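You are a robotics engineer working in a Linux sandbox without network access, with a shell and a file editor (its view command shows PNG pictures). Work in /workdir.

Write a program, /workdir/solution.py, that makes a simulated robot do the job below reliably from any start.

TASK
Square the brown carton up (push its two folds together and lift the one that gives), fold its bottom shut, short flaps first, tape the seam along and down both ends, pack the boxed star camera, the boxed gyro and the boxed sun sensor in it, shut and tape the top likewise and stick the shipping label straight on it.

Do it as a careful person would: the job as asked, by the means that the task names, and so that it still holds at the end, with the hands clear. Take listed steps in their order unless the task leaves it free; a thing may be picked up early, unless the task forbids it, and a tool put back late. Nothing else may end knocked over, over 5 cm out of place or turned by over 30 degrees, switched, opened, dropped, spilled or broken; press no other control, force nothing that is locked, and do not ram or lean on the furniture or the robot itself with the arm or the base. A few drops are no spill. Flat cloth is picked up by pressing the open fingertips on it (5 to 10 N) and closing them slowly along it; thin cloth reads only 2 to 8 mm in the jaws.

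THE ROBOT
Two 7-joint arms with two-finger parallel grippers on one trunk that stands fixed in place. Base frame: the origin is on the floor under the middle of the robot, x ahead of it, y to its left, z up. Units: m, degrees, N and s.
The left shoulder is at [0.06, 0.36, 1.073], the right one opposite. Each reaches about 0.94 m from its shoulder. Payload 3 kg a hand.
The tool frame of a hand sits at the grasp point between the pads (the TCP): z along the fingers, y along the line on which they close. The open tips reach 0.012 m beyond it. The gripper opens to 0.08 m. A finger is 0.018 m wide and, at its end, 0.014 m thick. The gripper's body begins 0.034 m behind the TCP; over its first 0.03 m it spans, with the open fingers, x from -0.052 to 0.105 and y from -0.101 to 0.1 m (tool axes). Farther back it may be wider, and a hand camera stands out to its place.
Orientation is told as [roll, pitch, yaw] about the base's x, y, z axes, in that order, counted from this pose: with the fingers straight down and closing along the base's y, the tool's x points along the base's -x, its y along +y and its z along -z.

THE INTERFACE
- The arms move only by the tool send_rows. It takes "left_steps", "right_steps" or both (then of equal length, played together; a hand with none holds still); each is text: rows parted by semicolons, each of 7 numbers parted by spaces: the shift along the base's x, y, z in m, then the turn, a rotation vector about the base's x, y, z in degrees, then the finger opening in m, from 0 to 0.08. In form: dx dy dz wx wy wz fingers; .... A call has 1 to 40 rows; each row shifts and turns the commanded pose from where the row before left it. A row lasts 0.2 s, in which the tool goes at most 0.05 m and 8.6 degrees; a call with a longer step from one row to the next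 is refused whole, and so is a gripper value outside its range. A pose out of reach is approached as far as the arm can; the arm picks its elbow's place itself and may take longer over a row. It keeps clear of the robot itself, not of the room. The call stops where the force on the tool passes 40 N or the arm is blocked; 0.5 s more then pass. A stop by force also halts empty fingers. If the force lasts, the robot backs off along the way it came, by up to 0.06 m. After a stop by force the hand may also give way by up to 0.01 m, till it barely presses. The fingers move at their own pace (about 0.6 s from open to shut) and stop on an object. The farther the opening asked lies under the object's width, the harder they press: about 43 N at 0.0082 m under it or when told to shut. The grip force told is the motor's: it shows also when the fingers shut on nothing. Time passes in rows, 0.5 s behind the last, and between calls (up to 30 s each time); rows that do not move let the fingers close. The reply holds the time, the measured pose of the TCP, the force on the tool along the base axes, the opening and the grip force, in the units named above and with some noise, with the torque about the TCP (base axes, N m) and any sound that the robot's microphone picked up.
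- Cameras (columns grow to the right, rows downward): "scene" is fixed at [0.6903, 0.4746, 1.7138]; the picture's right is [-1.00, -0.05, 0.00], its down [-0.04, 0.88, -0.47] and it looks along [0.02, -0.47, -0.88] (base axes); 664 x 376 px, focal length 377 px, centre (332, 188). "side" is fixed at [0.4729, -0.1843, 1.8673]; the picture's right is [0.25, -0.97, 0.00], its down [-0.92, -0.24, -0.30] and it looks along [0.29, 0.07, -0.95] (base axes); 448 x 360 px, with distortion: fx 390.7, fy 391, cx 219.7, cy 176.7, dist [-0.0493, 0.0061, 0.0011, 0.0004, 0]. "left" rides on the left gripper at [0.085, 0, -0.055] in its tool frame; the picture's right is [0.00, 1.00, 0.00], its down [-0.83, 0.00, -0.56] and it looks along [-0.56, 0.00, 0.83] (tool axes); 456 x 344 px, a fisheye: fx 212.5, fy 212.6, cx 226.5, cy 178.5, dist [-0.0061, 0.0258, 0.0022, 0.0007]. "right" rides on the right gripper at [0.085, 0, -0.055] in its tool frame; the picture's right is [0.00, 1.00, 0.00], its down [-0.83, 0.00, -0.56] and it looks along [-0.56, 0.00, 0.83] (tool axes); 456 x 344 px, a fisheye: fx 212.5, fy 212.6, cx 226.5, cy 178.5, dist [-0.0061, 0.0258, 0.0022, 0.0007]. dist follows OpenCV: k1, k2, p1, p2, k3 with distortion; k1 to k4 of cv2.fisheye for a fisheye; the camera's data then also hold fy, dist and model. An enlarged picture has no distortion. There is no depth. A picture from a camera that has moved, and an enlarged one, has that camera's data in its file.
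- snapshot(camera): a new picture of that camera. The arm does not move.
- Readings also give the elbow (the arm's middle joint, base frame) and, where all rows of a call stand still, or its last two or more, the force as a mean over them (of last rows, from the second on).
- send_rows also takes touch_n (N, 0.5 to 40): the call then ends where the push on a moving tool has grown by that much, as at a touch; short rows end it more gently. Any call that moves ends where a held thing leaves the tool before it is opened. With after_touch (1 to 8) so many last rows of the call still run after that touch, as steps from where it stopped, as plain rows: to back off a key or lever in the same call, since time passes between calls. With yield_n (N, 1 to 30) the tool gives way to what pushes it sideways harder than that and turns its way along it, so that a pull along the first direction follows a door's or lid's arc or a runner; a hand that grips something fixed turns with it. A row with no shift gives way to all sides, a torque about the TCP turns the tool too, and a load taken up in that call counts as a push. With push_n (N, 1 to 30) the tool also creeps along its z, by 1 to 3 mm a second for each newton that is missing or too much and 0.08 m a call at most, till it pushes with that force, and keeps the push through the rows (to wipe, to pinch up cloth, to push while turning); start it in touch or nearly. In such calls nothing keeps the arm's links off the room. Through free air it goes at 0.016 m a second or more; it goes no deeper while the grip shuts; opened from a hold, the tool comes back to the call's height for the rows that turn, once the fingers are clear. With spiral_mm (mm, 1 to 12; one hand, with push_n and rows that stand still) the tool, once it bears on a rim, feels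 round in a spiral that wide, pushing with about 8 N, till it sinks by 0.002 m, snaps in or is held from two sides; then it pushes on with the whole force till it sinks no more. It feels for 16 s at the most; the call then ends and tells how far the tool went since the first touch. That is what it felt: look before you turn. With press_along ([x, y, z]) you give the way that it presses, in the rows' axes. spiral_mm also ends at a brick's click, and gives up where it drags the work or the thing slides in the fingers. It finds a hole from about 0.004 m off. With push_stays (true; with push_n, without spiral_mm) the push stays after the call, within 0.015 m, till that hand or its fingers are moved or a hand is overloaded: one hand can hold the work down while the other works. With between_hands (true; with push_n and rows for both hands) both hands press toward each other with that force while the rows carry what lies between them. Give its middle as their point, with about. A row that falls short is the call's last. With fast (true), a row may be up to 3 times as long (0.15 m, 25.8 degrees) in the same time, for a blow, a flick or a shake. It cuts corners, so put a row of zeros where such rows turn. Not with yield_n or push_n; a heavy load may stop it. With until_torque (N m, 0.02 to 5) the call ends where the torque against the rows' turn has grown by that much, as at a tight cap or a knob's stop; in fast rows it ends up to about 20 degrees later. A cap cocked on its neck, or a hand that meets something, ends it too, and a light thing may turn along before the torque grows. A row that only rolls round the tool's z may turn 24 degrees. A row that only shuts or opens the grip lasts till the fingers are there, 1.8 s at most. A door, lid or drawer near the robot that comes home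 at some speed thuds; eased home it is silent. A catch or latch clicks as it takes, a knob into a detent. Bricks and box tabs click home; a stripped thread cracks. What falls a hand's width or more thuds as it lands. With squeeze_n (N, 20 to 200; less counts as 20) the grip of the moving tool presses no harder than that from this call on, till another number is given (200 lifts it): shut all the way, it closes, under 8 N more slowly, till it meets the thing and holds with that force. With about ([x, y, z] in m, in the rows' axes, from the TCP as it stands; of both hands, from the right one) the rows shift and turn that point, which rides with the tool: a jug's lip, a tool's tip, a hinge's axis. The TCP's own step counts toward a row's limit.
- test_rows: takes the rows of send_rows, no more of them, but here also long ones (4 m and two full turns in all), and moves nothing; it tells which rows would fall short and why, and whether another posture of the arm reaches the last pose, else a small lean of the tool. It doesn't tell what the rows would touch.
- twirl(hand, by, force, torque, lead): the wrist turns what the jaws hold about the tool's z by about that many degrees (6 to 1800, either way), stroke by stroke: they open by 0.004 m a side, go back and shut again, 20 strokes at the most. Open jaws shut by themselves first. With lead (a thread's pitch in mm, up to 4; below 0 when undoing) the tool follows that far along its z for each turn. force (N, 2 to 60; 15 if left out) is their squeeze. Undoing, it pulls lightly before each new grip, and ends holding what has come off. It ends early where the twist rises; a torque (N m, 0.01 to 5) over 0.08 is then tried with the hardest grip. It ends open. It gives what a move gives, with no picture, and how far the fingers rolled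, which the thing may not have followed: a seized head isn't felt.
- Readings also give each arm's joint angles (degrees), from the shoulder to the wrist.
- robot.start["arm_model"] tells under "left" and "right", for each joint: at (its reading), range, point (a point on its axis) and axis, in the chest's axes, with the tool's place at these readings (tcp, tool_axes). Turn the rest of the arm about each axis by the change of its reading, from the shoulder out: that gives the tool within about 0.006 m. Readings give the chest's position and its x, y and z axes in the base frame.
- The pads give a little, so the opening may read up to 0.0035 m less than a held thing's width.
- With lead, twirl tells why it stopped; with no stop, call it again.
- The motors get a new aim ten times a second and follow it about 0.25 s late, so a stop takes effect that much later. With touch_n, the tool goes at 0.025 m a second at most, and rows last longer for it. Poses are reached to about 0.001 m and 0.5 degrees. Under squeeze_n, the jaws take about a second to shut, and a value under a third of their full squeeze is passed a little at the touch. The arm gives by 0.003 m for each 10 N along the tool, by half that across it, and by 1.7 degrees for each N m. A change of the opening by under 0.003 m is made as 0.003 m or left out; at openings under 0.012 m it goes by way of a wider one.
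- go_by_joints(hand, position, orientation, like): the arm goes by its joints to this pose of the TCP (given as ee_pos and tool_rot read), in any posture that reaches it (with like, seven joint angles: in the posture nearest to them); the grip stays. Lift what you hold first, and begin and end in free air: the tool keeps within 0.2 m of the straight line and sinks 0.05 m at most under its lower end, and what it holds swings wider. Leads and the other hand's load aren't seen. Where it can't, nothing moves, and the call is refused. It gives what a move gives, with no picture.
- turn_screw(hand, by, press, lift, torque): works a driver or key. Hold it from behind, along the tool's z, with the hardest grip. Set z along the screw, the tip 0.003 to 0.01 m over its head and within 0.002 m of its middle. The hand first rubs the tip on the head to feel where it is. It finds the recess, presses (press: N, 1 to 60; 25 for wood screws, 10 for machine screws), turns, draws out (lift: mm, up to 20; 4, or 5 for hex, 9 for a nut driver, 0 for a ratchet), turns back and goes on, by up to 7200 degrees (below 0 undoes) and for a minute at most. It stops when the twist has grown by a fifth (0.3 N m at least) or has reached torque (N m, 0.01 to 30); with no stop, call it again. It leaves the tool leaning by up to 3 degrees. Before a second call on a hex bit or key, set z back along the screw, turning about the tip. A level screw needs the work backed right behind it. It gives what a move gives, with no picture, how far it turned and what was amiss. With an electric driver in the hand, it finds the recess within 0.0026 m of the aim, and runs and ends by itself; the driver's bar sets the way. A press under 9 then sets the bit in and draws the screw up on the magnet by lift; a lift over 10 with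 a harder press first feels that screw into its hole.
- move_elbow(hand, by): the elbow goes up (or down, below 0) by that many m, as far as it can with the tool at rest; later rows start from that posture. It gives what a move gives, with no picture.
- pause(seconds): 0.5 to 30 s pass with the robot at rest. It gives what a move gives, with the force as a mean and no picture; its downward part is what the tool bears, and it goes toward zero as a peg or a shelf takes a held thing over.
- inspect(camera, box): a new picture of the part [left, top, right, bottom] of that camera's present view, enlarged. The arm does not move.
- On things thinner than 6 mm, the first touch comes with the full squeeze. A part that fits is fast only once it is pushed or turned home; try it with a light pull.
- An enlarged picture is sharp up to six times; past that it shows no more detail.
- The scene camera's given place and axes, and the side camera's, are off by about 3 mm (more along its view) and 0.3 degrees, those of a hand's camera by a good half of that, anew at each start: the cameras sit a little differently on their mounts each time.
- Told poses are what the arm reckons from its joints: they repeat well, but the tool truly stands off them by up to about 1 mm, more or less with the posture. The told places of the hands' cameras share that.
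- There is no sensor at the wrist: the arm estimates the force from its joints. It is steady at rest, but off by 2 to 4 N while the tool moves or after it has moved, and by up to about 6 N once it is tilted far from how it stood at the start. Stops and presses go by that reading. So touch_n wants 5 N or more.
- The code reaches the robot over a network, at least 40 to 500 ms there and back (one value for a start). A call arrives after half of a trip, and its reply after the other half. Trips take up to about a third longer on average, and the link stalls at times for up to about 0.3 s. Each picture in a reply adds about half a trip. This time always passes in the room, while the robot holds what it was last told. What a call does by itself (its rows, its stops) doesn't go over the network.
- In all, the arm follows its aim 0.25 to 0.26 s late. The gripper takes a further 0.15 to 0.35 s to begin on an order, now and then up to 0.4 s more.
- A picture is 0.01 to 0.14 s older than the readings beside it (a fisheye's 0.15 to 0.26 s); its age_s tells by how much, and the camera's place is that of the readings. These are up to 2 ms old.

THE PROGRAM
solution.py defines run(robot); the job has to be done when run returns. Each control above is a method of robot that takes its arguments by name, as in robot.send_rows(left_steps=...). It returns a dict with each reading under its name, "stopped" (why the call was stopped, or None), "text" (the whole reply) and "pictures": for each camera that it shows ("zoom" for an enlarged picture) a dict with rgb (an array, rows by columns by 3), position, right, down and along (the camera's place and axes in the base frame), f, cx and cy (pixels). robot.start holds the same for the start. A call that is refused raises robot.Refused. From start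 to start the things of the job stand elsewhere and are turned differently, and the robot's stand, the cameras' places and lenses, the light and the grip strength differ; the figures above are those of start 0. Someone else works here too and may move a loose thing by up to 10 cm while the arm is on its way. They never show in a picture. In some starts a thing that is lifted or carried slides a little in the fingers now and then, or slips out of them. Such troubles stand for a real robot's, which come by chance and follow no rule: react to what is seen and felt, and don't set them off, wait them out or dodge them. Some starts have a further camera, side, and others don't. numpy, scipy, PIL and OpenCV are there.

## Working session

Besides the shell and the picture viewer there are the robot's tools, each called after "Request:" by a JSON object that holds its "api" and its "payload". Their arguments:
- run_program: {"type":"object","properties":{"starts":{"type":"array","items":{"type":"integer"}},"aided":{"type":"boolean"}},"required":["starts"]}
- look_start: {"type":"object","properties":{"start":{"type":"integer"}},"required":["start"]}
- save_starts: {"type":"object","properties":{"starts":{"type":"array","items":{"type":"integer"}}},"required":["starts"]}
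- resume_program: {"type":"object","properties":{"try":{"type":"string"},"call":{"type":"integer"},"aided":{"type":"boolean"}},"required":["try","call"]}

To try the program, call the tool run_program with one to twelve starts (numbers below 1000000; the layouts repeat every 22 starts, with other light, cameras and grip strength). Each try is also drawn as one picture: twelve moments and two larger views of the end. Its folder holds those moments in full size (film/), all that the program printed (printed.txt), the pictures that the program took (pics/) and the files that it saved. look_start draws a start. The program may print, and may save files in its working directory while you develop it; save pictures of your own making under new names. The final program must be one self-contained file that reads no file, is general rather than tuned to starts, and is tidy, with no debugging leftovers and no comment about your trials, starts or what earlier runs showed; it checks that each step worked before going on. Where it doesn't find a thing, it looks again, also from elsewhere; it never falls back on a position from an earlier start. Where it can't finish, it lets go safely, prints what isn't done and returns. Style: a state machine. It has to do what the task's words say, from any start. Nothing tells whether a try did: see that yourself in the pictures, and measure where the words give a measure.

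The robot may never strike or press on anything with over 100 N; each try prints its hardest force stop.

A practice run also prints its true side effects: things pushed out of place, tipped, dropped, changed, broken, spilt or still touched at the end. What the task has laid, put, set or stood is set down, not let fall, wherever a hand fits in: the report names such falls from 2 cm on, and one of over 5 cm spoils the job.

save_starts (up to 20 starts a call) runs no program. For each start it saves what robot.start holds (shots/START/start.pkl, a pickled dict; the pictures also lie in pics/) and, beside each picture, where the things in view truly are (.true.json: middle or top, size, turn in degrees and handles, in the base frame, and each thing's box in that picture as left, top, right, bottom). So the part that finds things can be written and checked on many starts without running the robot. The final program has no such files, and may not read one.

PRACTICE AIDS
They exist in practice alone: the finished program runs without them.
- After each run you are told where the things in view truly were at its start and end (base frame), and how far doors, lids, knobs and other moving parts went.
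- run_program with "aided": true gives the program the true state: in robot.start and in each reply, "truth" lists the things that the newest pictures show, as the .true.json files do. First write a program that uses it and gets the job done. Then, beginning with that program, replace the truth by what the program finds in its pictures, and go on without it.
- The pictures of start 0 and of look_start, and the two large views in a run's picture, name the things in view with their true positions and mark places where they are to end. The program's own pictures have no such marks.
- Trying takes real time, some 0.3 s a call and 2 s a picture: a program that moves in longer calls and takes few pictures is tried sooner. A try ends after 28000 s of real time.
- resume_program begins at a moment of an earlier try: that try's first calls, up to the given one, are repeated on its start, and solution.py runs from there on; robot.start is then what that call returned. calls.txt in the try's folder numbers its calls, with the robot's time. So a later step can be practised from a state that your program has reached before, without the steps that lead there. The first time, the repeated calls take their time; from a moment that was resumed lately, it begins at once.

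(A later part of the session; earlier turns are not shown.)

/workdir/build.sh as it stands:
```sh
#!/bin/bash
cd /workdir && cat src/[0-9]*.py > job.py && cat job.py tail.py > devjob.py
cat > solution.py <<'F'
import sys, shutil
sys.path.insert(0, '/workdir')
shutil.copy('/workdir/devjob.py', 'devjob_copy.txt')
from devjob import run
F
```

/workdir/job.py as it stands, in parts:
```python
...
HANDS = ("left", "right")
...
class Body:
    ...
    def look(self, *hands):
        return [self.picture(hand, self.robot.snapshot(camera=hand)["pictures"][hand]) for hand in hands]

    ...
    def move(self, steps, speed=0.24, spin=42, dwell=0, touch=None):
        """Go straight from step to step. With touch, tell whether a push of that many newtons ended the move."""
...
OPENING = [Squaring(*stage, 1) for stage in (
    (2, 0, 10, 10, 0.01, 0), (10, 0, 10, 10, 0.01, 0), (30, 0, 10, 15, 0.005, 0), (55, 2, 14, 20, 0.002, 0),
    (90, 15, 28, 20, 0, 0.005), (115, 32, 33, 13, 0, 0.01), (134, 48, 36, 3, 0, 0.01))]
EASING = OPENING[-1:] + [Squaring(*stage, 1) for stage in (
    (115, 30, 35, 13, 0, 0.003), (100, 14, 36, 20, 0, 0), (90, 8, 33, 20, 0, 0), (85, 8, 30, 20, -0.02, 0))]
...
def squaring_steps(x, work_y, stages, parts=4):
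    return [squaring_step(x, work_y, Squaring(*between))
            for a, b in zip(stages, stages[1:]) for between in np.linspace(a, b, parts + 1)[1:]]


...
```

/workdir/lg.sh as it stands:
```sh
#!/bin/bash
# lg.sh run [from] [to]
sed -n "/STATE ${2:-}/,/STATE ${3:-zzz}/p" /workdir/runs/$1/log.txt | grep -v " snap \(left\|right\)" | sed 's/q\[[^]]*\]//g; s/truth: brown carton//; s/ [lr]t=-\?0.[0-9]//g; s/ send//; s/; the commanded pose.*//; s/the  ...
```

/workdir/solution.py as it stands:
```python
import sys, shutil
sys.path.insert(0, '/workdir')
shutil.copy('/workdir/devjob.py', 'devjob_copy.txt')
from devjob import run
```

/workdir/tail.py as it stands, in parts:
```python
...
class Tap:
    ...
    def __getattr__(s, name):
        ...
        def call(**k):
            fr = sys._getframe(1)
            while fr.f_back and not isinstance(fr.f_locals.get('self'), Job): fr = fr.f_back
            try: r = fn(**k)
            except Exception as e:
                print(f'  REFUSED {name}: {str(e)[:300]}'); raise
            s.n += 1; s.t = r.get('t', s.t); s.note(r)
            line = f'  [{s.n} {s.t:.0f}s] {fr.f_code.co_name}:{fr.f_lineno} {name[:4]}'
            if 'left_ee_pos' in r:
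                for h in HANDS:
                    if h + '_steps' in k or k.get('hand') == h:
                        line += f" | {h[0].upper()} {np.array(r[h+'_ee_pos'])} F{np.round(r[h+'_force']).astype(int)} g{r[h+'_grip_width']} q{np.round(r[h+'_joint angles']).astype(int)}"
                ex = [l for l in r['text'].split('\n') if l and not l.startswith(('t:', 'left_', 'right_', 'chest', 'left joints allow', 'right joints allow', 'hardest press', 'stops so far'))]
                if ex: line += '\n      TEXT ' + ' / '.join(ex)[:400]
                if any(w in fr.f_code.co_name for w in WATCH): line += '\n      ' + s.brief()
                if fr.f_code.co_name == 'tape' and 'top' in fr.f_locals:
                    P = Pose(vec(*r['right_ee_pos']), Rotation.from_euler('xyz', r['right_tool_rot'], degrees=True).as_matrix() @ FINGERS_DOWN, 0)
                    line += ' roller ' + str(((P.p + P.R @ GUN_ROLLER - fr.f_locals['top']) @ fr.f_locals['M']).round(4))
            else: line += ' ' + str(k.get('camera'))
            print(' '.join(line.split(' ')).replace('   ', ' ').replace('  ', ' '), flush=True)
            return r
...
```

View /workdir/runs/051_start4/film.png

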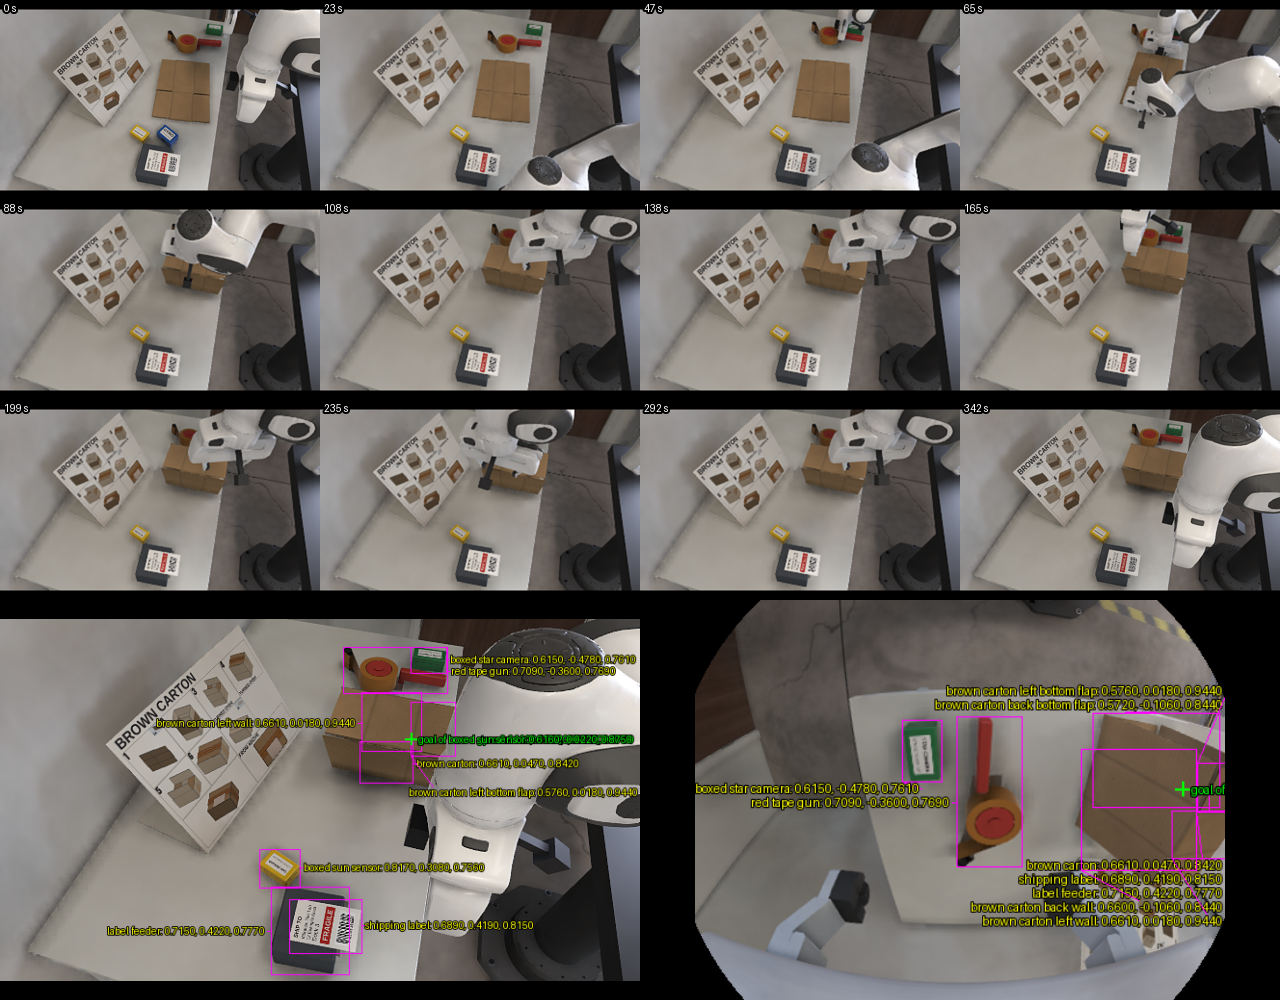

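```bash
cd /workdir && for r in 051_start4 051_start2 051_start14 051_start17 048_start4 045_start4 048_start0; do echo $r; grep -A2 "square_up:" runs/$r/log.txt | grep -v "^--" | tail -9 | grep -v "^STATE\|look" | cut -c1-230 | sed 's/g0.0[0-9]*//g; s/[lbfr][bt]=[-0-9.]*//g'| head -6; done; grep -l "^square_up:" runs/*/log.txt; grep -h "^square_up:" runs/*/log.txt | cut -c1-120
```

```text
051_start4
 truth: brown carton [0.66, 0.039, 0.822] y-90.0 t42 lw=125.5       
 [39 78s] square_up:1552 send | L [0.6595 0.1276 0.9217] F[ 1 0 -3]  q[-38 42 58 114 1 33 -81] | R [ 0.6611 -0.0538 0.913 ] F[ 0 -2 2]  q[ 13 34 17 96 -14 54 -54]
 truth: brown carton [0.66, 0.047, 0.829] y-89.0 t53 lw=133.9       
 [40 80s] square_up:1553 send | L [0.6608 0.139 0.8911] F[1 1 0]  q[-37 45 56 114 -1 32 -82] | R [ 0.66 -0.0731 0.9097] F[ 0 -2 1]  q[ 15 34 14 95 -19 58 -52]
 TEXT stopped in row 4 (left hand): the force on the tool passed its limit at 40 N (the readings are from after the stop); the commanded pose is now the measured one
 truth: brown carton [0.66, 0.042, 0.814] y-90.0 t41 lw=121.4       
051_start2
 [38 68s] square_up:1552 send | L [0.6603 0.1345 0.9008] F[ 0 3 -2]  q[-37 43 55 114 0 32 -82] | R [ 0.659 -0.071 0.9127] F[-2 -4 3]  q[ 14 33 16 96 -19 57 -52]
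 truth: brown carton [0.66, 0.042, 0.818] y-90.0 t44 lw=122.3       
 [39 70s] square_up:1552 send | L [0.6596 0.1265 0.9217] F[ 1 1 -5]  q[-38 42 58 114 1 33 -82] | R [ 0.6595 -0.0543 0.9135] F[ 0 -4 6]  q[ 12 33 18 97 -15 53 -54]
 truth: brown carton [0.66, 0.046, 0.829] y-90.0 t53 lw=133.1       
 [40 74s] square_up:1553 send | L [0.6602 0.1617 0.7721] F[ 0 0 -2]  q[-28 53 42 111 -6 24 -84] | R [ 0.6598 -0.1464 0.909 ] F[0 1 1]  q[ 15 31 11 99 -27 62 -50]
 truth: brown carton [0.661, 0.024, 0.742] y-90.0 t0 lw=73.4       
051_start14
 [66 118s] square_up:1552 send | L [0.6605 0.0643 0.9002] F[ 1 1 -3]  q[-28 45 54 110 -3 30 -74] | R [ 0.66 -0.1412 0.9115] F[ 0 -4 -1]  q[ 6 29 18 104 -20 53 -56]
 truth: brown carton [0.659, -0.032, 0.822] y-90.0 t42 lw=125.7       
 [67 120s] square_up:1552 send | L [0.6602 0.0573 0.922 ] F[ 1 1 -3]  q[-29 44 56 110 -2 31 -74] | R [ 0.6602 -0.1239 0.9116] F[ 2 -3 0]  q[ 4 29 20 104 -15 50 -58]
 truth: brown carton [0.658, -0.023, 0.829] y-90.0 t53 lw=134.1       
 [68 124s] square_up:1553 send | L [0.6602 0.0916 0.7718] F[ 0 0 -1]  q[-20 56 42 107 -8 23 -76] | R [ 0.6595 -0.2161 0.9092] F[ 1 2 -2]  q[ 7 27 12 106 -29 58 -54]
 truth: brown carton [0.659, -0.042, 0.742] y-90.0 t0 lw=74.3       
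051_start17
 [66 130s] square_up:1552 send | L [0.661 0.1338 0.8994] F[ 0 1 -1]  q[-35 42 54 114 3 32 -84] | R [ 0.6596 -0.0722 0.912 ] F[ 0 -2 1]  q[ 12 34 18 95 -20 58 -51]
 truth: brown carton [0.662, 0.037, 0.821] y-90.0 t42 lw=125.2       
 [67 132s] square_up:1552 send | L [0.6607 0.1268 0.9209] F[0 2 0]  q[-36 41 56 114 5 33 -84] | R [ 0.6602 -0.0542 0.914 ] F[ 2 -3 5]  q[ 10 34 20 96 -16 54 -53]
 truth: brown carton [0.662, 0.046, 0.828] y-90.0 t53 lw=133.1       
 [68 136s] square_up:1553 send | L [0.6603 0.1612 0.7713] F[0 0 0]  q[-27 53 41 111 -3 24 -86] | R [ 0.6593 -0.1471 0.9095] F[4 0 1]  q[ 13 31 13 99 -28 62 -50]
 truth: brown carton [0.661, 0.02, 0.742] y-90.0 t0 lw=77.0       
048_start4
045_start4
048_start0
 [52 85s] square_up:1476 send | L [0.6607 0.1351 0.9009] F[ 2 3 -1]  q[-36 42 55 114 1 32 -82] | R [ 0.6594 -0.0713 0.9118] F[ 0 -2 0]  q[ 14 33 15 96 -18 57 -52]
 truth: brown carton [0.66, 0.038, 0.823] y-91.0 t41 lw=125.7       
 [53 88s] square_up:1476 send | L [0.6608 0.1274 0.9219] F[0 3 1]  q[-38 42 58 114 3 34 -82] | R [ 0.6598 -0.0539 0.9121] F[0 0 2]  q[ 13 34 17 96 -15 54 -54]
 truth: brown carton [0.661, 0.047, 0.829] y-91.0 t53 lw=134.0       
 [54 92s] square_up:1477 send | L [0.6608 0.1615 0.7727] F[-1 2 0]  q[-27 53 42 111 -5 24 -84] | R [ 0.6591 -0.1466 0.9087] F[ 0 0 -1]  q[ 15 31 10 100 -26 61 -50]
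 truth: brown carton [0.661, 0.029, 0.742] y-90.0 t0 lw=74.2       
runs/051_start4/log.txt
square_up: stopped in row 4 (left hand): the force on the tool passed its limit at 40 N (the readings are from after the
```

```bash
cd /workdir && cat > cfg.py <<'EOF'
RESUME='051_start4/state_30.pkl'
WATCH=('square_up','tip_over','fold_','spread','drag','tape','label','pack','push_gyro','set_down','take','exp')
def exp(self):
    body=self.body; x=self.carton
    body.readings.update(TAP.start); body.aim=squaring_steps(x,self.work_y,OPENING)[-1]
    TAP.inspect(camera='scene',box=[200,60,480,260])
    try: body.move(squaring_steps(x,self.work_y,EASING),speed=0.08)
    except Trouble as t: print(t)
    TAP.inspect(camera='scene',box=[200,60,480,260])
    body.look(*HANDS)
def hook(job):
    exp(job); return True
EOF
sed -i "s/'hardest press', //" tail.py; ./build.sh; tail -15 runs/051_start4/calls.txt | cut -c1-200 | head -3; sed -n 38,42p runs/051_start4/calls.txt | cut -c1-300
```

```text
185 317.2 s snapshot
186 320.5 s send_rows
187 320.8 s snapshot
38 76.0 s send_rows
39 78.3 s send_rows
40 79.9 s send_rows
41 82.0 s send_rows
42 84.0 s send_rows
```

Request:
{"api": "resume_program", "payload": {"try": "051_start4", "call": 39, "aided": true}}

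```text
start 4: the program ran to its end; ended at 85 s after 5 calls; force stops 0; side effects: none; picture: runs/052_start4/film.png
truly, at the start (base frame, m): brown carton middle [0.689, 0.081, 0.742], turned -82.0 degrees; boxed star camera middle [0.615, -0.478, 0.761], turned 3.0 degrees; brown carton inside top [0.645, 0.075, 0.818], turned -82.0 degrees; boxed gyro middle [0.706, 0.288, 0.76], turned 153.0 degrees; boxed sun sensor middle [0.817, 0.308, 0.756], turned -20.0 degrees; shipping label middle [0.689, 0.419, 0.815], turned -85.0 degrees; brown carton back bottom flap middle [0.623, -0.08, 0.751], turned to 0.0 degrees (shut 90.0, open 0.0); brown carton back wall middle [0.711, -0.067, 0.751], turned to 178.0 degrees (shut 90.0, open 0.0); red tape gun middle [0.71, -0.309, 0.769], turned 8.0 degrees; brown carton front bottom flap middle [0.601, 0.068, 0.742], turned to 0.0 degrees (shut 90.0, open 0.0); brown carton back top flap middle [0.799, -0.054, 0.751], turned to 0.0 degrees (shut 90.0, open 0.0); brown carton left bottom flap middle [0.6, 0.103, 0.748], turned to 0.0 degrees (shut 90.0, open 0.0); brown carton left wall middle [0.684, 0.116, 0.748], turned to 2.0 degrees (shut 90.0, open 0.0); label feeder middle [0.715, 0.422, 0.777], turned -85.0 degrees; brown carton front top flap middle [0.777, 0.094, 0.742], turned to 0.0 degrees (shut 90.0, open 0.0); brown carton left top flap middle [0.768, 0.128, 0.748], turned to 0.0 degrees (shut 90.0, open 0.0)
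truly, at the end (base frame, m): brown carton middle [0.659, 0.021, 0.742], turned -90.0 degrees; boxed star camera middle [0.615, -0.478, 0.761], turned 3.0 degrees; brown carton inside top [0.615, 0.022, 0.818], turned -90.0 degrees; boxed gyro middle [0.583, 0.55, 0.76], turned 134.0 degrees; boxed sun sensor middle [0.817, 0.308, 0.756], turned -20.0 degrees; shipping label middle [0.689, 0.419, 0.815], turned -85.0 degrees; brown carton left wall middle [0.66, 0.119, 0.818], turned to 78.9 degrees (shut 90.0, open 0.0); brown carton right wall middle [0.659, -0.105, 0.817], turned to 78.9 degrees (shut 90.0, open 0.0); brown carton left bottom flap middle [0.575, 0.119, 0.818], turned to 0.0 degrees (shut 90.0, open 0.0); brown carton left top flap middle [0.745, 0.119, 0.818], turned to 0.0 degrees (shut 90.0, open 0.0); brown carton right top flap middle [0.744, -0.105, 0.817], turned to -0.0 degrees (shut 90.0, open 0.0); brown carton right bottom flap middle [0.574, -0.104, 0.817], turned to -0.0 degrees (shut 90.0, open 0.0); brown carton back wall middle [0.659, -0.007, 0.893], turned to 101.1 degrees (shut 90.0, open 0.0); brown carton back top flap middle [0.748, -0.007, 0.893], turned to 0.0 degrees (shut 90.0, open 0.0); brown carton back bottom flap middle [0.57, -0.007, 0.893], turned to 0.0 degrees (shut 90.0, open 0.0); brown carton front bottom flap middle [0.57, 0.022, 0.742], turned to 0.0 degrees (shut 90.0, open 0.0)
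truly, parts that move: brown carton back bottom flap turns from 90 (shut) to 0 (open) degrees: 0 at the start, 0 to 0 on the way, 0 at the end; brown carton back wall turns from 90 (shut) to 0 (open) degrees: 178 at the start, 46.1 to 178 on the way, 101.1 at the end; brown carton front bottom flap turns from 90 (shut) to 0 (open) degrees: 0 at the start, 0 to 0 on the way, 0 at the end; brown carton back top flap turns from 90 (shut) to 0 (open) degrees: 0 at the start, 0 to 0 on the way, 0 at the end; brown carton left bottom flap turns from 90 (shut) to 0 (open) degrees: 0 at the start, 0 to 0 on the way, 0 at the end; brown carton left wall turns from 90 (shut) to 0 (open) degrees: 2 at the start, 2 to 133.9 on the way, 78.9 at the end; brown carton front top flap turns from 90 (shut) to 0 (open) degrees: 0 at the start, 0 to 0.1 on the way, 0.1 at the end; brown carton left top flap turns from 90 (shut) to 0 (open) degrees: 0 at the start, 0 to 0 on the way, 0 at the end
last state square_up t=83
```

```bash
cd /workdir && cut -c1-330 runs/052_start4/log.txt; ls runs/052_start4/pics
```

```text
STATE square_up call 30 t=78 wall=0
 [31 78s] exp:6 insp scene
 [32 83s] exp:7 send | L [0.6596 0.1621 0.7723] F[ 0 -1 -1] g0.0403 q[-28 53 42 111 -7 24 -83] | R [ 0.6605 -0.1463 0.909 ] F[ 0 1 -1] g0.0399 q[ 16 31 10 99 -26 62 -51]
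 truth: brown carton [0.659, 0.021, 0.742] y-90.0 t0 lw=78.9 lb=0.0 lt=0.0 bt=0.0 bb=0.0 fb=0.0 ft=0.1
 [33 83s] exp:9 insp scene
 [34 83s] exp:10 snap left
 [35 83s] exp:10 snap right
052_zoom.json
052_zoom.png
055_zoom.json
055_zoom.png
056_left.json
056_left.png
057_right.json
057_right.png
```

View /workdir/runs/052_start4/pics/052_zoom.png

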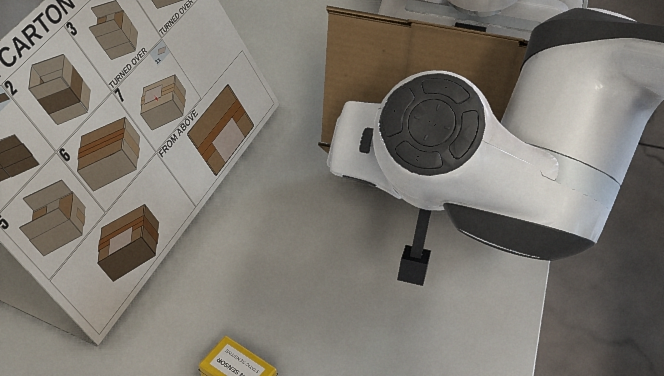

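```bash
cd /workdir && sed -n 115,200p src/1_base.py
```

```text
def divided(a, b, n):
    """The n poses in equal strides after a up to b."""
    turn = np.radians(rot_vector(b.R @ a.R.T))
    return [Pose(a.p + (b.p - a.p) * i / n, cv2.Rodrigues(turn * i / n)[0] @ a.R, b.grip) for i in range(1, n + 1)]


def densely(poses, length=0.03, angle=10):
    return poses[:1] + [p for a, b in zip(poses, poses[1:]) for p in divided(a, b, strides(a, b, length, angle))]


def block(origin, R, low, high):
    low, high = np.array(low, float), np.array(high, float)
    return Block(origin + R @ (low + high) / 2, R, np.abs(high - low) / 2)


def corners(b):
    return b.centre + (CORNERS * b.half) @ b.R.T


def clearance(points, blocks):
    """Least distance from the points to the blocks, below zero inside one."""
    least = 1.0
    for b in blocks:
        beyond = np.abs((points - b.centre) @ b.R) - b.half
        least = min(least, (np.linalg.norm(beyond.clip(0), axis=1) + beyond.max(1).clip(None, 0)).min())
    return least


def skin(blocks, spacing=0.018):
    """Points spread over the faces of the blocks."""
    points = []
    for b in blocks:
        grid = np.array(list(itertools.product(*(np.linspace(-1, 1, int(2 * h / spacing) + 2) for h in b.half))))
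        points.append(b.centre + (grid[np.abs(grid).max(1) == 1] * b.half) @ b.R.T)
    return np.vstack(points)


# ---------------------------------------------------------------- the robot's shape and kinematics

CAMERA_AT = vec(0.085, 0, -0.055)
CAMERA_AXES = nearest_rotation([[0, -0.827, -0.562], [1, 0, 0], [0, -0.562, 0.827]])


def hand_blocks(pose, camera=True):
    w = pose.grip / 2
    spans = [((-0.024, -0.102, -0.07), (0.024, 0.102, -0.034)), ((-0.032, -0.1, -0.11), (0.032, 0.1, -0.065)),
             ((-0.052, -0.017, -0.082), (-0.02, 0.017, -0.045)), ((-0.046, -0.046, -0.21), (0.046, 0.046, -0.11))]
    for side in (-1, 1):
        spans += [((-0.01, side * w, -0.012), (0.01, side * (w + 0.015), 0.012)),
                  ((-0.011, side * (w + 0.003), -0.034), (0.011, side * (w + 0.027), -0.01))]
    if camera:
        spans += [((0.075, -0.015, -0.082), (0.11, 0.015, -0.049)), ((0.03, -0.01, -0.105), (0.09, 0.01, -0.07))]
    return [block(pose.p, pose.R, *span) for span in spans]


HAND_SKINS = {}


def hand_points(poses):
    """Points on the hand's surface in all these poses."""
    points = []
    for pose in poses:
        grip = round(pose.grip, 2)
        if grip not in HAND_SKINS:
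            HAND_SKINS[grip] = skin(hand_blocks(Pose(np.zeros(3), np.eye(3), grip)))
        points.append(pose.p + HAND_SKINS[grip] @ pose.R.T)
    return np.vstack(points)


def looking(eye, target, grip=OPEN):
    """Pose that puts the hand's camera at eye, aimed at target, with the fingers on the far side."""
    along = unit(target - eye)
    right = unit(np.cross(UP, along))
    R = np.column_stack([right, np.cross(along, right), along]) @ CAMERA_AXES.T
    return Pose(eye - R @ CAMERA_AT, R, grip)


class Arm:
    """Kinematics of one arm, from the model that the robot tells."""

    EASY = vec(0, 15, 0, 110, 0, 65, -20)
    EASY_SPREAD = vec(60, 60, 60, 80, 80, 70, 200)

    def __init__(self, start, hand):
```

```bash
cd /workdir && grep "^STATE\|^[a-z_]*:\|    slip\|shares\|LABEL" runs/051_start17/log.txt | cut -c1-170 | head -50;  W=200 ./lg.sh 051_start17 | sed -n '/STATE make_room/,/STATE square_up/p' | head -70
```

```text
STATE survey call 0 t=0 wall=0
STATE make_room call 3 t=2 wall=10
make_room: stopped in row 4 (right hand): the held thing left the tool; the commanded pose is now the measured one
STATE recover call 12 t=22 wall=33
recover: a pose is out of reach
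STATE recover call 15 t=27 wall=38
STATE survey call 20 t=34 wall=44
STATE make_room call 25 t=43 wall=59
    slip gyro [0. 0. 0.] truth: gyro [0.579, -0.445, 0.8] y90.0 t0
STATE make_room call 41 t=76 wall=105
    slip sun sensor [0. 0. 0.] truth: sun sensor [0.781, 0.341, 0.796] y-90.0 t0
STATE make_room call 58 t=107 wall=145
STATE square_up call 58 t=107 wall=145
STATE check_squared call 69 t=137 wall=193
STATE tip_over call 72 t=139 wall=201
STATE check_tipped call 79 t=155 wall=227
STATE fold_short_flaps call 82 t=158 wall=233
STATE turn_for_taping call 90 t=178 wall=263
STATE fold_long_flaps call 100 t=198 wall=296
STATE tape call 108 t=216 wall=326
    slip tape gun [0.0083 0.     5.75  ] truth: red tape gun [0.798, -0.235, 1.118] y149.0 t95
tape: the tape gun has slid in the fingers
STATE recover call 121 t=242 wall=375
    slip tape gun [-0.0411 -0.006   7.25  ] truth: red tape gun [0.872, -0.462, 0.801] y-2.0 t12
STATE tape call 140 t=276 wall=443
tape: stopped (right hand): the held thing left the tool; the commanded pose is now the measured one
STATE recover call 151 t=300 wall=493
recover: cannot find the tape gun
STATE recover call 170 t=326 wall=543
recover: cannot find the tape gun
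STATE recover call 186 t=345 wall=583
recover: cannot find the tape gun
STATE recover call 202 t=365 wall=625
recover: cannot find the tape gun
STATE recover call 218 t=385 wall=666
recover: cannot find the tape gun
STATE recover call 234 t=405 wall=707
recover: cannot find the tape gun
STATE recover call 250 t=424 wall=743
recover: cannot find the tape gun
STATE recover call 266 t=444 wall=773
STATE make_room call 3 t=2 wall=10
 [4 7s] travel:1245 | L [0.5504 0.4197 1.1001] F[1 0 0] g0.0799 
 [5 12s] travel:1245 | R [ 0.9124 -0.1446 0.8645] F[1 0 1] g0.0799 
 find gyro: [ 0.9233 -0.1362 120. 0.74 ] fits [(0.98, 0.93)] truth: gyro [0.923, -0.138, 0.76] y120.0 t0
 [7 14s] take:1316 | R [ 0.9078 -0.1364 0.823 ] F[0 0 1] g0.0799 
 [0.688, -0.114, 0.742] y-107.0 t0 ft=0.0 lw=2.0 bt=0.0 lb=0.0 fb=0.0
 [8 17s] take:1317 | R [ 0.9124 -0.1455 0.7746] F[0 0 0] g0.0799 
 [0.688, -0.114, 0.742] y-107.0 t0 ft=0.0 lw=2.0 bt=0.0 lb=0.0 fb=0.0
 [9 19s] take:1319 | R [ 0.9119 -0.1451 0.7742] F[1 0 0] g0.0749 
 [0.688, -0.114, 0.742] y-107.0 t0 ft=0.0 lw=2.0 bt=0.0 lb=0.0 fb=0.0
 [11 20s] take:1329 | R [ 0.9124 -0.1453 0.7982] F[ 1 1 -2] g0.0749 
 [0.688, -0.114, 0.742] y-107.0 t0 ft=0.0 lw=2.0 bt=0.0 lb=0.0 fb=0.0
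 [12 22s] travel:1245 | R [ 0.9131 -0.1451 0.9432] F[1 0 1] g0.0125 
 TEXT stopped in row 4 (right hand): the held thing left the tool
make_room: stopped in row 4 (right hand): the held thing left the tool
STATE recover call 12 t=22 wall=33
 [13 24s] free_hands:1868 | L [0.5502 0.4194 1.1002] F[0 1 0] g0.0799 
 [14 25s] free_hands:1868 | L [0.5502 0.419 1.1443] F[ 0 -1 -1] g0.0799 | R [ 0.9133 -0.1453 0.9678] F[ 0 -1 0] g0.0 
 [15 27s] free_hands:1868 | L [0.5498 0.4194 1.1445] F[-1 -1 0] g0.0799 | R [ 0.9123 -0.1451 1.0307] F[ 1 -2 -2] g0.0 
 TEXT right hand out of reach, approached as far as the arm can: row 4 (row 4: joint 7 at its end (1 is at the shoulder); short by 0.019 m and 0.0 degrees)
recover: a pose is out of reach
STATE recover call 15 t=27 wall=38
 [16 28s] free_hands:1866 | R [ 0.9122 -0.1459 1.031 ] F[ 1 -1 -1] g0.0 
 [17 30s] free_hands:1868 | L [0.55 0.4192 1.1444] F[ 0 -1 0] g0.0799 
 [18 32s] free_hands:1868 | R [ 0.9122 -0.1459 1.031 ] F[ 1 -1 -1] g0.0149 
 [19 33s] free_hands:1868 | L [0.55 0.4193 1.1899] F[-1 0 0] g0.0799 | R [ 0.8995 -0.1531 1.0688] F[1 0 0] g0.0149 
 [20 34s] free_hands:1868 | L [0.55 0.4195 1.1899] F[-2 0 0] g0.0799 | R [ 0.8996 -0.1539 1.0702] F[ 2 0 -1] g0.0149 
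STATE survey call 20 t=34 wall=44
 [21 39s] look_from:1249 | L [0.6698 0.269 1.1007] F[-1 0 0] g0.0799 | R [ 0.6696 -0.2202 1.1006] F[1 0 0] g0.0799 
 [22 41s] look_from:1251 go_b | R [ 0.6687 -0.2315 1.1005] F[1 0 1] g0.0799 
 [23 43s] look_from:1251 go_b | R [ 0.6697 -0.2207 1.1006] F[1 0 1] g0.0799 
 find tape gun: [ 0.8711 -0.4584 -0.8438] fits [(0.88, 0.79), (0.44, 0.49), (0.46, 0.51)] truth: 
 find label feeder: [ 0.9063 0.2025 -12.5 ] fits [(0.85, 0.73)] truth: shipping label [0.907, 0.2, 0.815] y-102.0 t0
 find gyro: [ 0.8875 -0.1311 102.1875 0.74 ] fits [(0.81, 0.82)] truth: gyro [0.889, -0.133, 0.76] y98.0 t0
 find sun sensor: [ 0.7482 0.1477 69.375 0.74 ] fits [(0.94, 0.84)] truth: sun sensor [0.75, 0.145, 0.756] y-110.0 t0
 find star camera: [ 0.6385 -0.5626 135. 0.74 ] fits [(0.94, 0.85)] truth: star camera [0.639, -0.566, 0.761] y137.0 t0
 find flat: [ 0.6879 -0.1106 -17.4375 2. ] fits [(0.98, 0.95)] [0.688, -0.114, 0.742] y-107.0 t0 brown carton inside [0.645, -0.1, 0.818] y-107.0 tNone bt=0.0 bb=0.0 rb=-0.0 lw=2.0 ft=0.0 fb=0.0 lb=0.
 find leaflet: [ 1.0871 -0.1661 -2.3438] fits [(0.61, 0.51), (0.61, 0.31), (0.44, 0.19), (0.61, 0.51)] truth: 
STATE make_room call 25 t=43 wall=59
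 [26 48s] travel:1245 | L [0.5498 0.4201 1.1 ] F[ 0 -1 -1] g0.0799 
 [27 50s] travel:1245 | R [ 0.6695 -0.2503 1.1004] F[1 0 0] g0.0799 
 [28 55s] travel:1245 go_b | R [ 0.7198 -0.2498 1.0701] F[ 0 -1 -1] g0.0799 
 [29 57s] travel:1245 | R [ 0.8738 -0.1363 0.8637] F[1 0 0] g0.0799 
 find gyro: [ 0.8902 -0.1311 98.4375 0.74 ] fits [(0.98, 0.92)] truth: gyro [0.889, -0.133, 0.76] y98.0 t0
 [31 59s] take:1316 | R [ 0.8755 -0.1263 0.8233] F[0 0 2] g0.0799 
 [0.688, -0.114, 0.742] y-107.0 t0 ft=0.0 lw=2.0 bt=0.0 lb=0.0 fb=0.0
 [32 62s] take:1317 | R [ 0.8772 -0.1355 0.7744] F[1 1 0] g0.0799 
 [0.688, -0.114, 0.742] y-107.0 t0 ft=0.0 lw=2.0 bt=0.0 lb=0.0 fb=0.0
 [33 64s] take:1319 | R [ 0.8769 -0.1361 0.7744] F[2 0 0] g0.0749 
 [0.688, -0.114, 0.742] y-107.0 t0 ft=0.0 lw=2.0 bt=0.0 lb=0.0 fb=0.0
 [35 65s] take:1329 | R [ 0.8768 -0.1368 0.7989] F[ 1 1 -2] g0.0749 
 [0.688, -0.114, 0.742] y-107.0 t0 ft=0.0 lw=2.0 bt=0.0 lb=0.0 fb=0.0
 [36 69s] travel:1245 | R [ 0.5662 -0.4449 0.8149] F[1 0 1] g0.0749 
 slip gyro [0. 0. 0.] truth: gyro [0.579, -0.445, 0.8] y90.0 t0
 [38 72s] set_down:1346 | R [ 0.5658 -0.4451 0.7877] F[0 0 0] g0.0749 
 [0.688, -0.114, 0.742] y-107.0 t0 rb=-0.0 bb=0.0 bt=0.0 fb=0.0 ft=0.0 lw=2.0
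 [39 73s] set_down:1347 | R [ 0.5662 -0.4451 0.7743] F[1 1 1] g0.0749 
 TEXT stopped in row 1 (right hand): changed by as much as was asked
 [0.688, -0.114, 0.742] y-107.0 t0 rb=-0.0 bb=0.0 bt=0.0 fb=0.0 ft=0.0 lw=2.0
 [40 75s] set_down:1350 | R [ 0.5663 -0.445 0.7744] F[0 0 0] g0.0799 
 [0.688, -0.114, 0.742] y-107.0 t0 rb=-0.0 bb=0.0 bt=0.0 fb=0.0 ft=0.0 lw=2.0
 [41 76s] put_on_table:1362 | R [ 0.5652 -0.4453 0.864 ] F[ 2 -2 1] g0.0799 
STATE make_room call 41 t=76 wall=105
 [42 80s] travel:1245 | R [ 0.5664 -0.4448 1.069 ] F[ 1 -1 1] g0.0799 
 [43 84s] travel:1245 go_b | R [ 0.5406 -0.4542 1.0689] F[1 0 1] g0.0799 
 [44 87s] travel:1245 go_b | R [ 0.5496 -0.42 1.1005] F[ 0 -1 1] g0.0799 
 [45 88s] travel:1245 | R [ 0.5496 -0.4199 1.1004] F[0 0 1] g0.0799 
 [46 91s] travel:1245 | L [0.7483 0.147 0.8563] F[-2 -1 0] g0.0799 
 find sun sensor: [ 0.7492 0.145 69.375 0.74 ] fits [(0.93, 0.88)] truth: sun sensor [0.75, 0.145, 0.756] y-110.0 t0
 [48 93s] take:1316 | L [0.7492 0.1457 0.8115] F[-2 0 0] g0.0799 
```

```bash
cd /workdir && W=210 ./lg.sh 051_start17 | sed -n '/STATE tape call 108/,/STATE recover call 170/p' | grep -v "^ \[0\.\|free_hands" | cut -c1-200 | head -75
```

```text
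STATE tape call 108 t=216 wall=326
 [109 220s] travel:1245 | R [ 0.8538 -0.4743 0.9285] F[2 0 1] g0.0502 
 find tape gun: [ 0.8726 -0.4615 -1.5938] fits [(0.97, 0.85)] truth: red tape gun [0.873, -0.464, 0.769] y-2.0 t0
 [111 222s] take:1316 | R [ 0.8352 -0.4767 0.8152] F[0 0 1] g0.0502 
 [112 224s] take:1317 | R [ 0.835 -0.4768 0.7699] F[ 1 -2 2] g0.0502 
 [113 226s] take:1319 | R [ 0.8351 -0.4771 0.7699] F[ 2 -2 1] g0.0221 
 [115 228s] take:1329 | R [ 0.8342 -0.4773 0.7941] F[ 2 0 -4] g0.0221 
 [116 231s] travel:1245 | R [ 0.7207 -0.4771 1.0713] F[-1 -1 -4] g0.0221 
 [117 236s] travel:1245 go_b | R [ 0.7197 -0.2504 1.1599] F[ 0 1 -7] g0.0221 
 [118 239s] travel:1245 | L [0.5735 0.0061 1.0499] F[0 0 0] g0.0799 | R [ 0.8004 -0.2399 1.1597] F[-1 0 -7] g0.0221 
 [119 240s] tape:1653 go_b | R [ 0.7981 -0.2228 1.1594] F[-2 -1 -8] g0.0221 
 [120 242s] tape:1653 go_b | R [ 0.8002 -0.2402 1.16 ] F[-1 0 -6] g0.0221 
 slip tape gun [0.0083 0. 5.75 ] truth: red tape gun [0.798, -0.235, 1.118] y149.0 t95
tape: the tape gun has slid in the fingers
STATE recover call 121 t=242 wall=375
 [125 250s] travel:1245 | L [0.55 0.4207 1.1004] F[ 0 -1 1] g0.0799 
 [126 252s] travel:1245 | R [ 0.7205 -0.2486 1.1849] F[-1 0 -6] g0.0221 
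 [127 255s] travel:1245 go_b | R [ 0.726 -0.3191 1.0701] F[ 1 0 -6] g0.0221 
 [128 257s] travel:1245 go_b | R [ 0.7199 -0.4768 1.0695] F[-1 0 -3] g0.0221 
 [129 260s] travel:1245 | R [ 0.8349 -0.4772 0.8096] F[ 0 1 -2] g0.0221 
 slip tape gun [-0.0411 -0.006 7.25 ] truth: red tape gun [0.872, -0.462, 0.801] y-2.0 t12
 [131 263s] set_down:1346 | R [ 0.7961 -0.4756 0.7832] F[-1 -1 1] g0.0221 
 [132 265s] set_down:1347 | R [ 0.797 -0.4758 0.7702] F[ 1 -1 2] g0.0221 
 TEXT stopped in row 1 (right hand): changed by as much as was asked
 [133 267s] set_down:1350 | R [ 0.7961 -0.4751 0.7705] F[ 0 -1 3] g0.0502 
 [134 268s] put_on_table:1362 | R [ 0.7961 -0.4751 0.8604] F[1 0 2] g0.0502 
 [135 271s] look_from:1249 | L [0.5632 0.1909 1.139 ] F[ 0 -1 0] g0.0799 | R [ 0.5618 -0.2364 1.1395] F[0 0 1] g0.0799 
 find bottom: [ 0.649 -0.0248 68.75 -0.375 90. 90. 54.4375 59.125 ] fits [(0.97, 0.92)] [0.621, -0.1, 0.866] y-19.0 t90 brown carton inside [0.645, -0.027, 0.911] y-19.0 tNone fb=52.1 bb=52.0 lb=91.0 
 [138 276s] look_from:1249 | L [0.6705 0.271 1.1005] F[0 0 1] g0.0799 | R [ 0.6699 -0.2203 1.1001] F[-1 0 1] g0.0799 
 find tape gun: [ 0.834 -0.4545 -0.375 ] fits [(0.9, 0.81), (0.48, 0.52)] truth: 
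 find gyro: [ 0.5798 -0.4431 90. 0.74 ] fits [(0.95, 0.87)] truth: gyro [0.58, -0.445, 0.76] y90.0 t0
 find sun sensor: [ 0.7786 0.3388 88.5938 0.74 ] fits [(0.83, 0.85)] truth: sun sensor [0.78, 0.338, 0.756] y-90.0 t0
 find star camera: [ 0.6385 -0.5635 135. 0.74 ] fits [(0.93, 0.85)] truth: star camera [0.639, -0.566, 0.761] y137.0 t0
STATE tape call 140 t=276 wall=443
 [141 280s] travel:1245 | R [ 0.8168 -0.4709 0.9283] F[ 0 -1 1] g0.0502 
 find tape gun: [ 0.8348 -0.4567 -0.75 ] fits [(0.98, 0.85)] truth: red tape gun [0.834, -0.46, 0.769] y-2.0 t0
 [143 282s] take:1316 | R [ 0.7977 -0.4728 0.8146] F[0 1 0] g0.0502 
 [144 284s] take:1317 | R [ 0.7973 -0.4724 0.77 ] F[0 1 1] g0.0502 
 [145 286s] take:1319 | R [ 0.7974 -0.4729 0.7705] F[1 1 2] g0.0221 
 [147 288s] take:1329 | R [ 0.7971 -0.473 0.7945] F[ 0 0 -4] g0.0221 
 [148 290s] travel:1245 | R [ 0.7207 -0.4728 1.0714] F[ 0 0 -4] g0.0221 
 [149 296s] travel:1245 go_b | R [ 0.7204 -0.2497 1.16 ] F[ 0 0 -5] g0.0221 
 [150 298s] travel:1245 | L [0.5728 0.0039 1.0499] F[-1 -2 -1] g0.0799 | R [ 0.7982 -0.2438 1.1596] F[-2 -1 -6] g0.0221 
 [151 300s] tape:1653 go_b | R [ 0.7969 -0.2277 1.1545] F[-2 0 -3] g0.0 
 TEXT heard: thud / stopped (right hand): the held thing left the tool
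tape: stopped (right hand): the held thing left the tool
STATE recover call 151 t=300 wall=493
 [157 308s] look_from:1249 | R [ 0.7205 -0.2505 1.1795] F[ 1 0 -2] g0.0149 
 [158 313s] look_from:1249 go_b | R [ 0.5633 -0.2499 1.1403] F[ 1 -1 1] g0.0149 
 [159 315s] look_from:1249 | L [0.5634 0.1896 1.1401] F[ 0 -1 0] g0.0799 | R [ 0.5629 -0.2385 1.1398] F[0 0 1] g0.0799 
 find bottom: [ 0.649 -0.0246 69.1875 -0.75 90. 90. 54.4375 60.25 ] fits [(0.97, 0.93)] [0.621, -0.1, 0.866] y-19.0 t90 brown carton inside [0.645, -0.027, 0.911] y-19.0 tNone fb=52.1 bb=52.0 lb=91.0 
 [162 319s] look_from:1249 | L [0.6694 0.2694 1.0995] F[ 0 -1 0] g0.0799 | R [ 0.6704 -0.2195 1.0999] F[ 0 -1 1] g0.0799 
 find tape gun: None fits [] truth: red tape gun [0.809, -0.288, 0.767] y-168.0 t176
 find gyro: [ 0.58 -0.4428 90. 0.74 ] fits [(0.95, 0.87)] truth: gyro [0.58, -0.445, 0.76] y90.0 t0
 find sun sensor: [ 0.779 0.3391 89.5312 0.74 ] fits [(0.82, 0.83)] truth: sun sensor [0.78, 0.338, 0.756] y-90.0 t0
 find star camera: [ 0.6391 -0.5637 134.0625 0.74 ] fits [(0.94, 0.85)] truth: star camera [0.639, -0.566, 0.761] y137.0 t0
 [165 323s] look_from:1249 | L [0.6203 0.4498 1.15 ] F[0 0 0] g0.0799 | R [ 0.6194 -0.4501 1.15 ] F[1 1 0] g0.0799 
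 find tape gun: None fits [] truth: red tape gun [0.809, -0.288, 0.767] y-168.0 t176
 [168 326s] look_from:1249 | L [0.7197 0.15 1.1197] F[-1 -1 1] g0.0799 | R [ 0.7202 -0.1495 1.1201] F[1 0 1] g0.0799 
 find tape gun: None fits [(0.38, 0.3, [0.852, -0.259, -4.5])] truth: red tape gun [0.809, -0.288, 0.767] y-168.0 t176
recover: cannot find the tape gun
STATE recover call 170 t=326 wall=543
```

View /workdir/runs/051_start17/film.png

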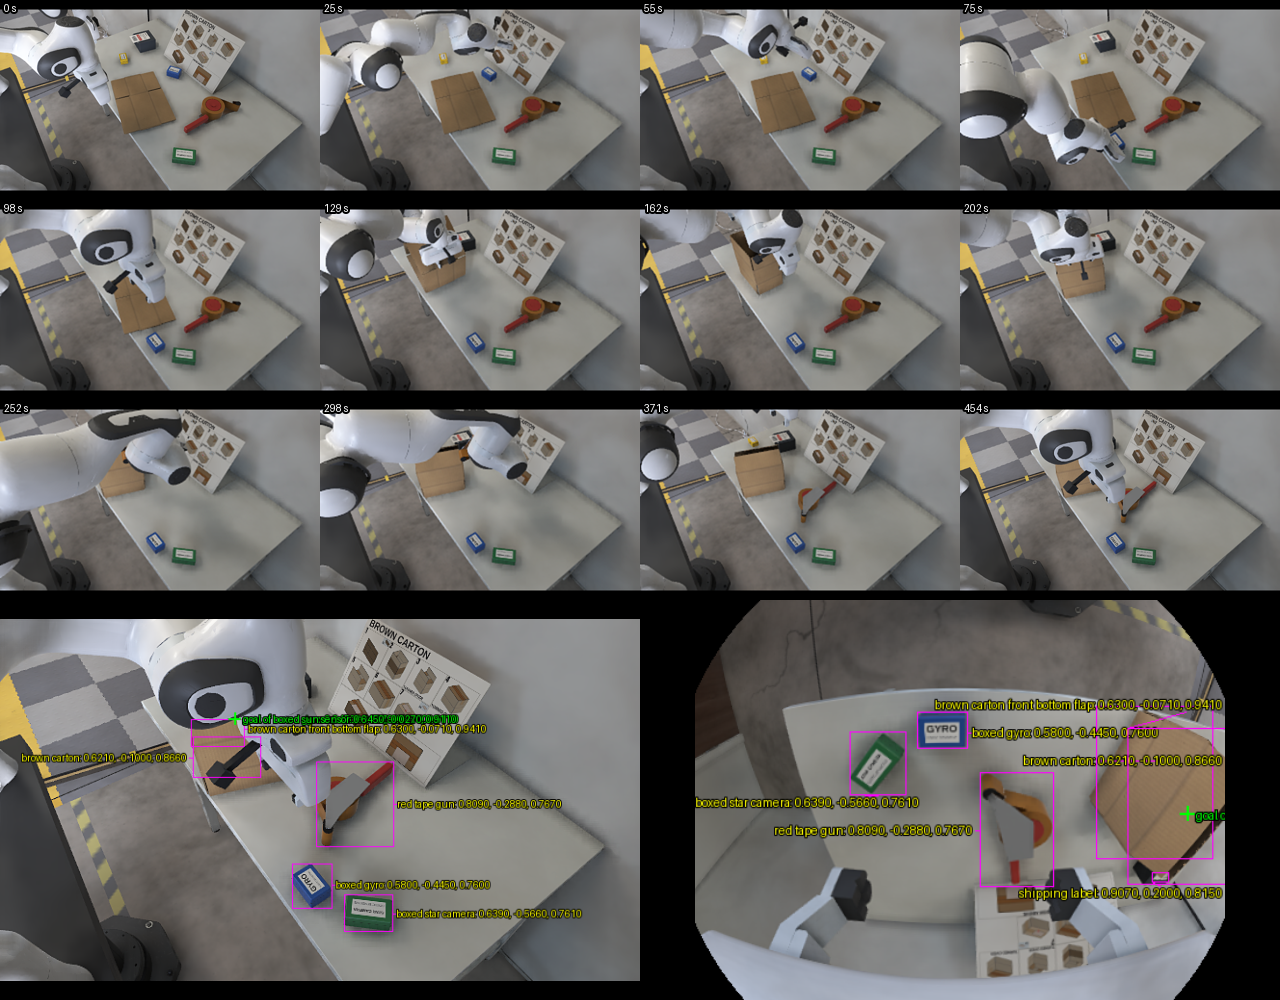

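```bash
cd /workdir && grep "^STATE\|^[a-z_]*:\|    slip\|shares\|LABEL\|slip label" runs/051_start2/log.txt | cut -c1-150 | grep -v "^STATE \(check\|tip\|fold\|turn\)"; W=210 ./lg.sh 051_start2 | sed -n '/STATE pack call/,/STATE fold_short/p' | grep -B7 -A1 "^pack:" | sed 's/[lbfr][btw]=[-0-9.]*//g' | cut -c1-180; grep "find sun\|find star" runs/051_start2/log.txt | cut -c1-170 | tail -12
```

```text
STATE survey call 0 t=0 wall=0
STATE make_room call 3 t=2 wall=10
    slip star camera [0. 0. 0.] truth: star camera [0.659, -0.444, 0.801] y45.0 t0
STATE make_room call 17 t=27 wall=42
    slip tape gun [0. 0. 0.] truth: red tape gun [0.799, -0.32, 0.809] y0.0 t0
STATE make_room call 30 t=45 wall=74
STATE square_up call 30 t=45 wall=74
STATE tape call 81 t=158 wall=252
    slip tape gun [0. 0. 0.] truth: red tape gun [0.791, -0.255, 1.117] y159.0 t90
STATE put_gun_back call 114 t=232 wall=415
    slip tape gun [0. 0. 0.] truth: red tape gun [0.8, -0.315, 0.807] y0.0 t2
    shares [1. 1. 1.]
STATE spread_flaps call 149 t=301 wall=562
STATE pack call 167 t=339 wall=640
    slip gyro [0. 0. 0.] truth: gyro [0.625, 0.001, 0.96] y-1.0 t0
STATE push_gyro_to_wall call 183 t=368 wall=701
STATE pack call 193 t=387 wall=734
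    slip sun sensor [ 0.002  -0.0008  0.    ] truth: sun sensor [0.589, 0.003, 0.965] y88.0 t0
pack: the sun sensor has met something
STATE recover call 206 t=410 wall=768
    slip sun sensor [-0.0005 -0.0041 -1.5   ] truth: sun sensor [0.775, 0.288, 0.799] y9.0 t30
STATE pack call 222 t=435 wall=806
    slip sun sensor [ 0.002  0.    -0.75 ] truth: sun sensor [0.593, 0.003, 0.965] y88.0 t0
STATE pack call 241 t=466 wall=856
pack: stopped in row 1 (right hand): the held thing left the tool; the commanded pose is now the measured one
STATE recover call 250 t=481 wall=874
STATE pack call 264 t=500 wall=904
    slip star camera [ 0.0015 -0.0011  0.5   ] truth: star camera [0.643, 0.0, 0.96] y-2.0 t0
STATE tape call 310 t=596 wall=1052
    slip tape gun [0. 0. 0.] truth: red tape gun [0.802, -0.25, 1.047] y160.0 t90
STATE put_gun_back call 343 t=670 wall=1240
put_gun_back: stopped in row 18 (right hand): the held thing left the tool; the commanded pose is now the measured one
STATE recover call 345 t=679 wall=1253
    shares [0.58 1.   1.  ]
STATE take_label call 360 t=702 wall=1287
STATE lay_label call 370 t=726 wall=1323
    slip label [ 0.003  -0.0035  1.    ] [Fit(x=array([ 0.003 , -0.0035,  1.    , 21.5   , 36.    ]), match=0.869402477759857, seen=0.8308548019992065
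STATE press_label call 384 t=756 wall=1426
STATE finish call 398 t=783 wall=1461
LABEL [ 0.6437 -0.0377 71.5     5.3125 90.     90.     98.625  89.625  -0.0305  0.0125  0.    ] truth: brown carton inside [0.649, -0.041, 0.748] y162
 [204 407s] pack:1744 | L [0.5892 0.0015 0.8689] F[ 0 1 -2] g0.0698 
 [0.543, 0.0, 0.792] y88.0 t90 sun sensor [0.59, 0.002, 0.859] y88.0 t0       
 [205 409s] set_down:1346 | L [0.5892 0.0019 0.7825] F[2 0 0] g0.0698 
 [0.548, 0.0, 0.792] y88.0 t90 sun sensor [0.593, 0.002, 0.776] y88.0 t29       
 [206 410s] set_down:1347 | L [0.5895 0.0011 0.7791] F[ 3 -1 -1] g0.0698 
 TEXT stopped in row 1 (left hand): changed by as much as was asked
 [0.547, 0.0, 0.792] y87.0 t90 sun sensor [0.593, 0.001, 0.772] y87.0 t29       
pack: the sun sensor has met something
STATE recover call 206 t=410 wall=768
--
 [0.546, 0.0, 0.792] y88.0 t90 star camera [0.66, -0.445, 0.761] y45.0 t0   
 [247 478s] take:1319 | R [ 0.6543 -0.4487 0.7771] F[-1 -2 1] g0.0519 
 [0.546, 0.0, 0.792] y88.0 t90 star camera [0.659, -0.443, 0.761] y45.0 t0   
 [249 480s] take:1329 | R [ 0.6545 -0.4482 0.8026] F[-2 -1 -1] g0.0519 
 [0.546, 0.0, 0.792] y88.0 t90 star camera [0.666, -0.448, 0.761] y46.0 t0   
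 [250 481s] travel:1245 | R [ 0.6543 -0.4483 0.8131] F[-1 -2 0] g0.0 
 TEXT stopped in row 1 (right hand): the held thing left the tool
pack: stopped in row 1 (right hand): the held thing left the tool
STATE recover call 250 t=481 wall=874
    find sun sensor: [0.777  0.2884 9.375  0.74  ] fits [(0.87, 0.9)] truth: sun sensor [0.777, 0.29, 0.756] y9.0 t0
    find star camera: [ 0.7739 -0.4231 36.5625  0.74  ] fits [(0.92, 0.89)] truth: star camera [0.775, -0.424, 0.761] y36.0 t0
    find star camera: [ 0.7739 -0.4231 36.5625  0.74  ] fits [(0.97, 0.91)] truth: star camera [0.775, -0.424, 0.761] y36.0 t0
    find sun sensor: [0.7751 0.2899 8.4375 0.74  ] fits [(0.96, 0.89)] truth: sun sensor [0.777, 0.29, 0.756] y9.0 t0
    find sun sensor: [0.7751 0.2836 6.0938 0.74  ] fits [(0.96, 0.88)] truth: sun sensor [0.775, 0.286, 0.756] y7.0 t0
    find star camera: [ 0.6598 -0.4437 46.875   0.74  ] fits [(0.94, 0.87)] truth: star camera [0.66, -0.445, 0.761] y45.0 t0
    find sun sensor: [0.7733 0.2859 7.2656 0.74  ] fits [(0.96, 0.89)] truth: sun sensor [0.775, 0.286, 0.756] y7.0 t0
    find sun sensor: [ 0.5949 -0.0009 88.6875  0.745 ] fits [(0.97, 0.96)] truth: sun sensor [0.594, 0.001, 0.761] y88.0 t3
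    find star camera: [ 0.6602 -0.4431 45.      0.74  ] fits [(0.97, 0.92)] truth: star camera [0.66, -0.445, 0.761] y45.0 t0
    find star camera: [ 0.6644 -0.4474 46.4062  0.74  ] fits [(0.94, 0.88)] truth: star camera [0.666, -0.448, 0.761] y46.0 t0
    find star camera: [ 0.6655 -0.4468 46.4062  0.74  ] fits [(0.97, 0.92)] truth: star camera [0.666, -0.448, 0.761] y46.0 t0
    find star camera: [ 0.6425  0.0016 -1.875   0.785 ] fits [(0.99, 0.93)] truth: star camera [0.643, 0.0, 0.804] y-2.0 t0
```

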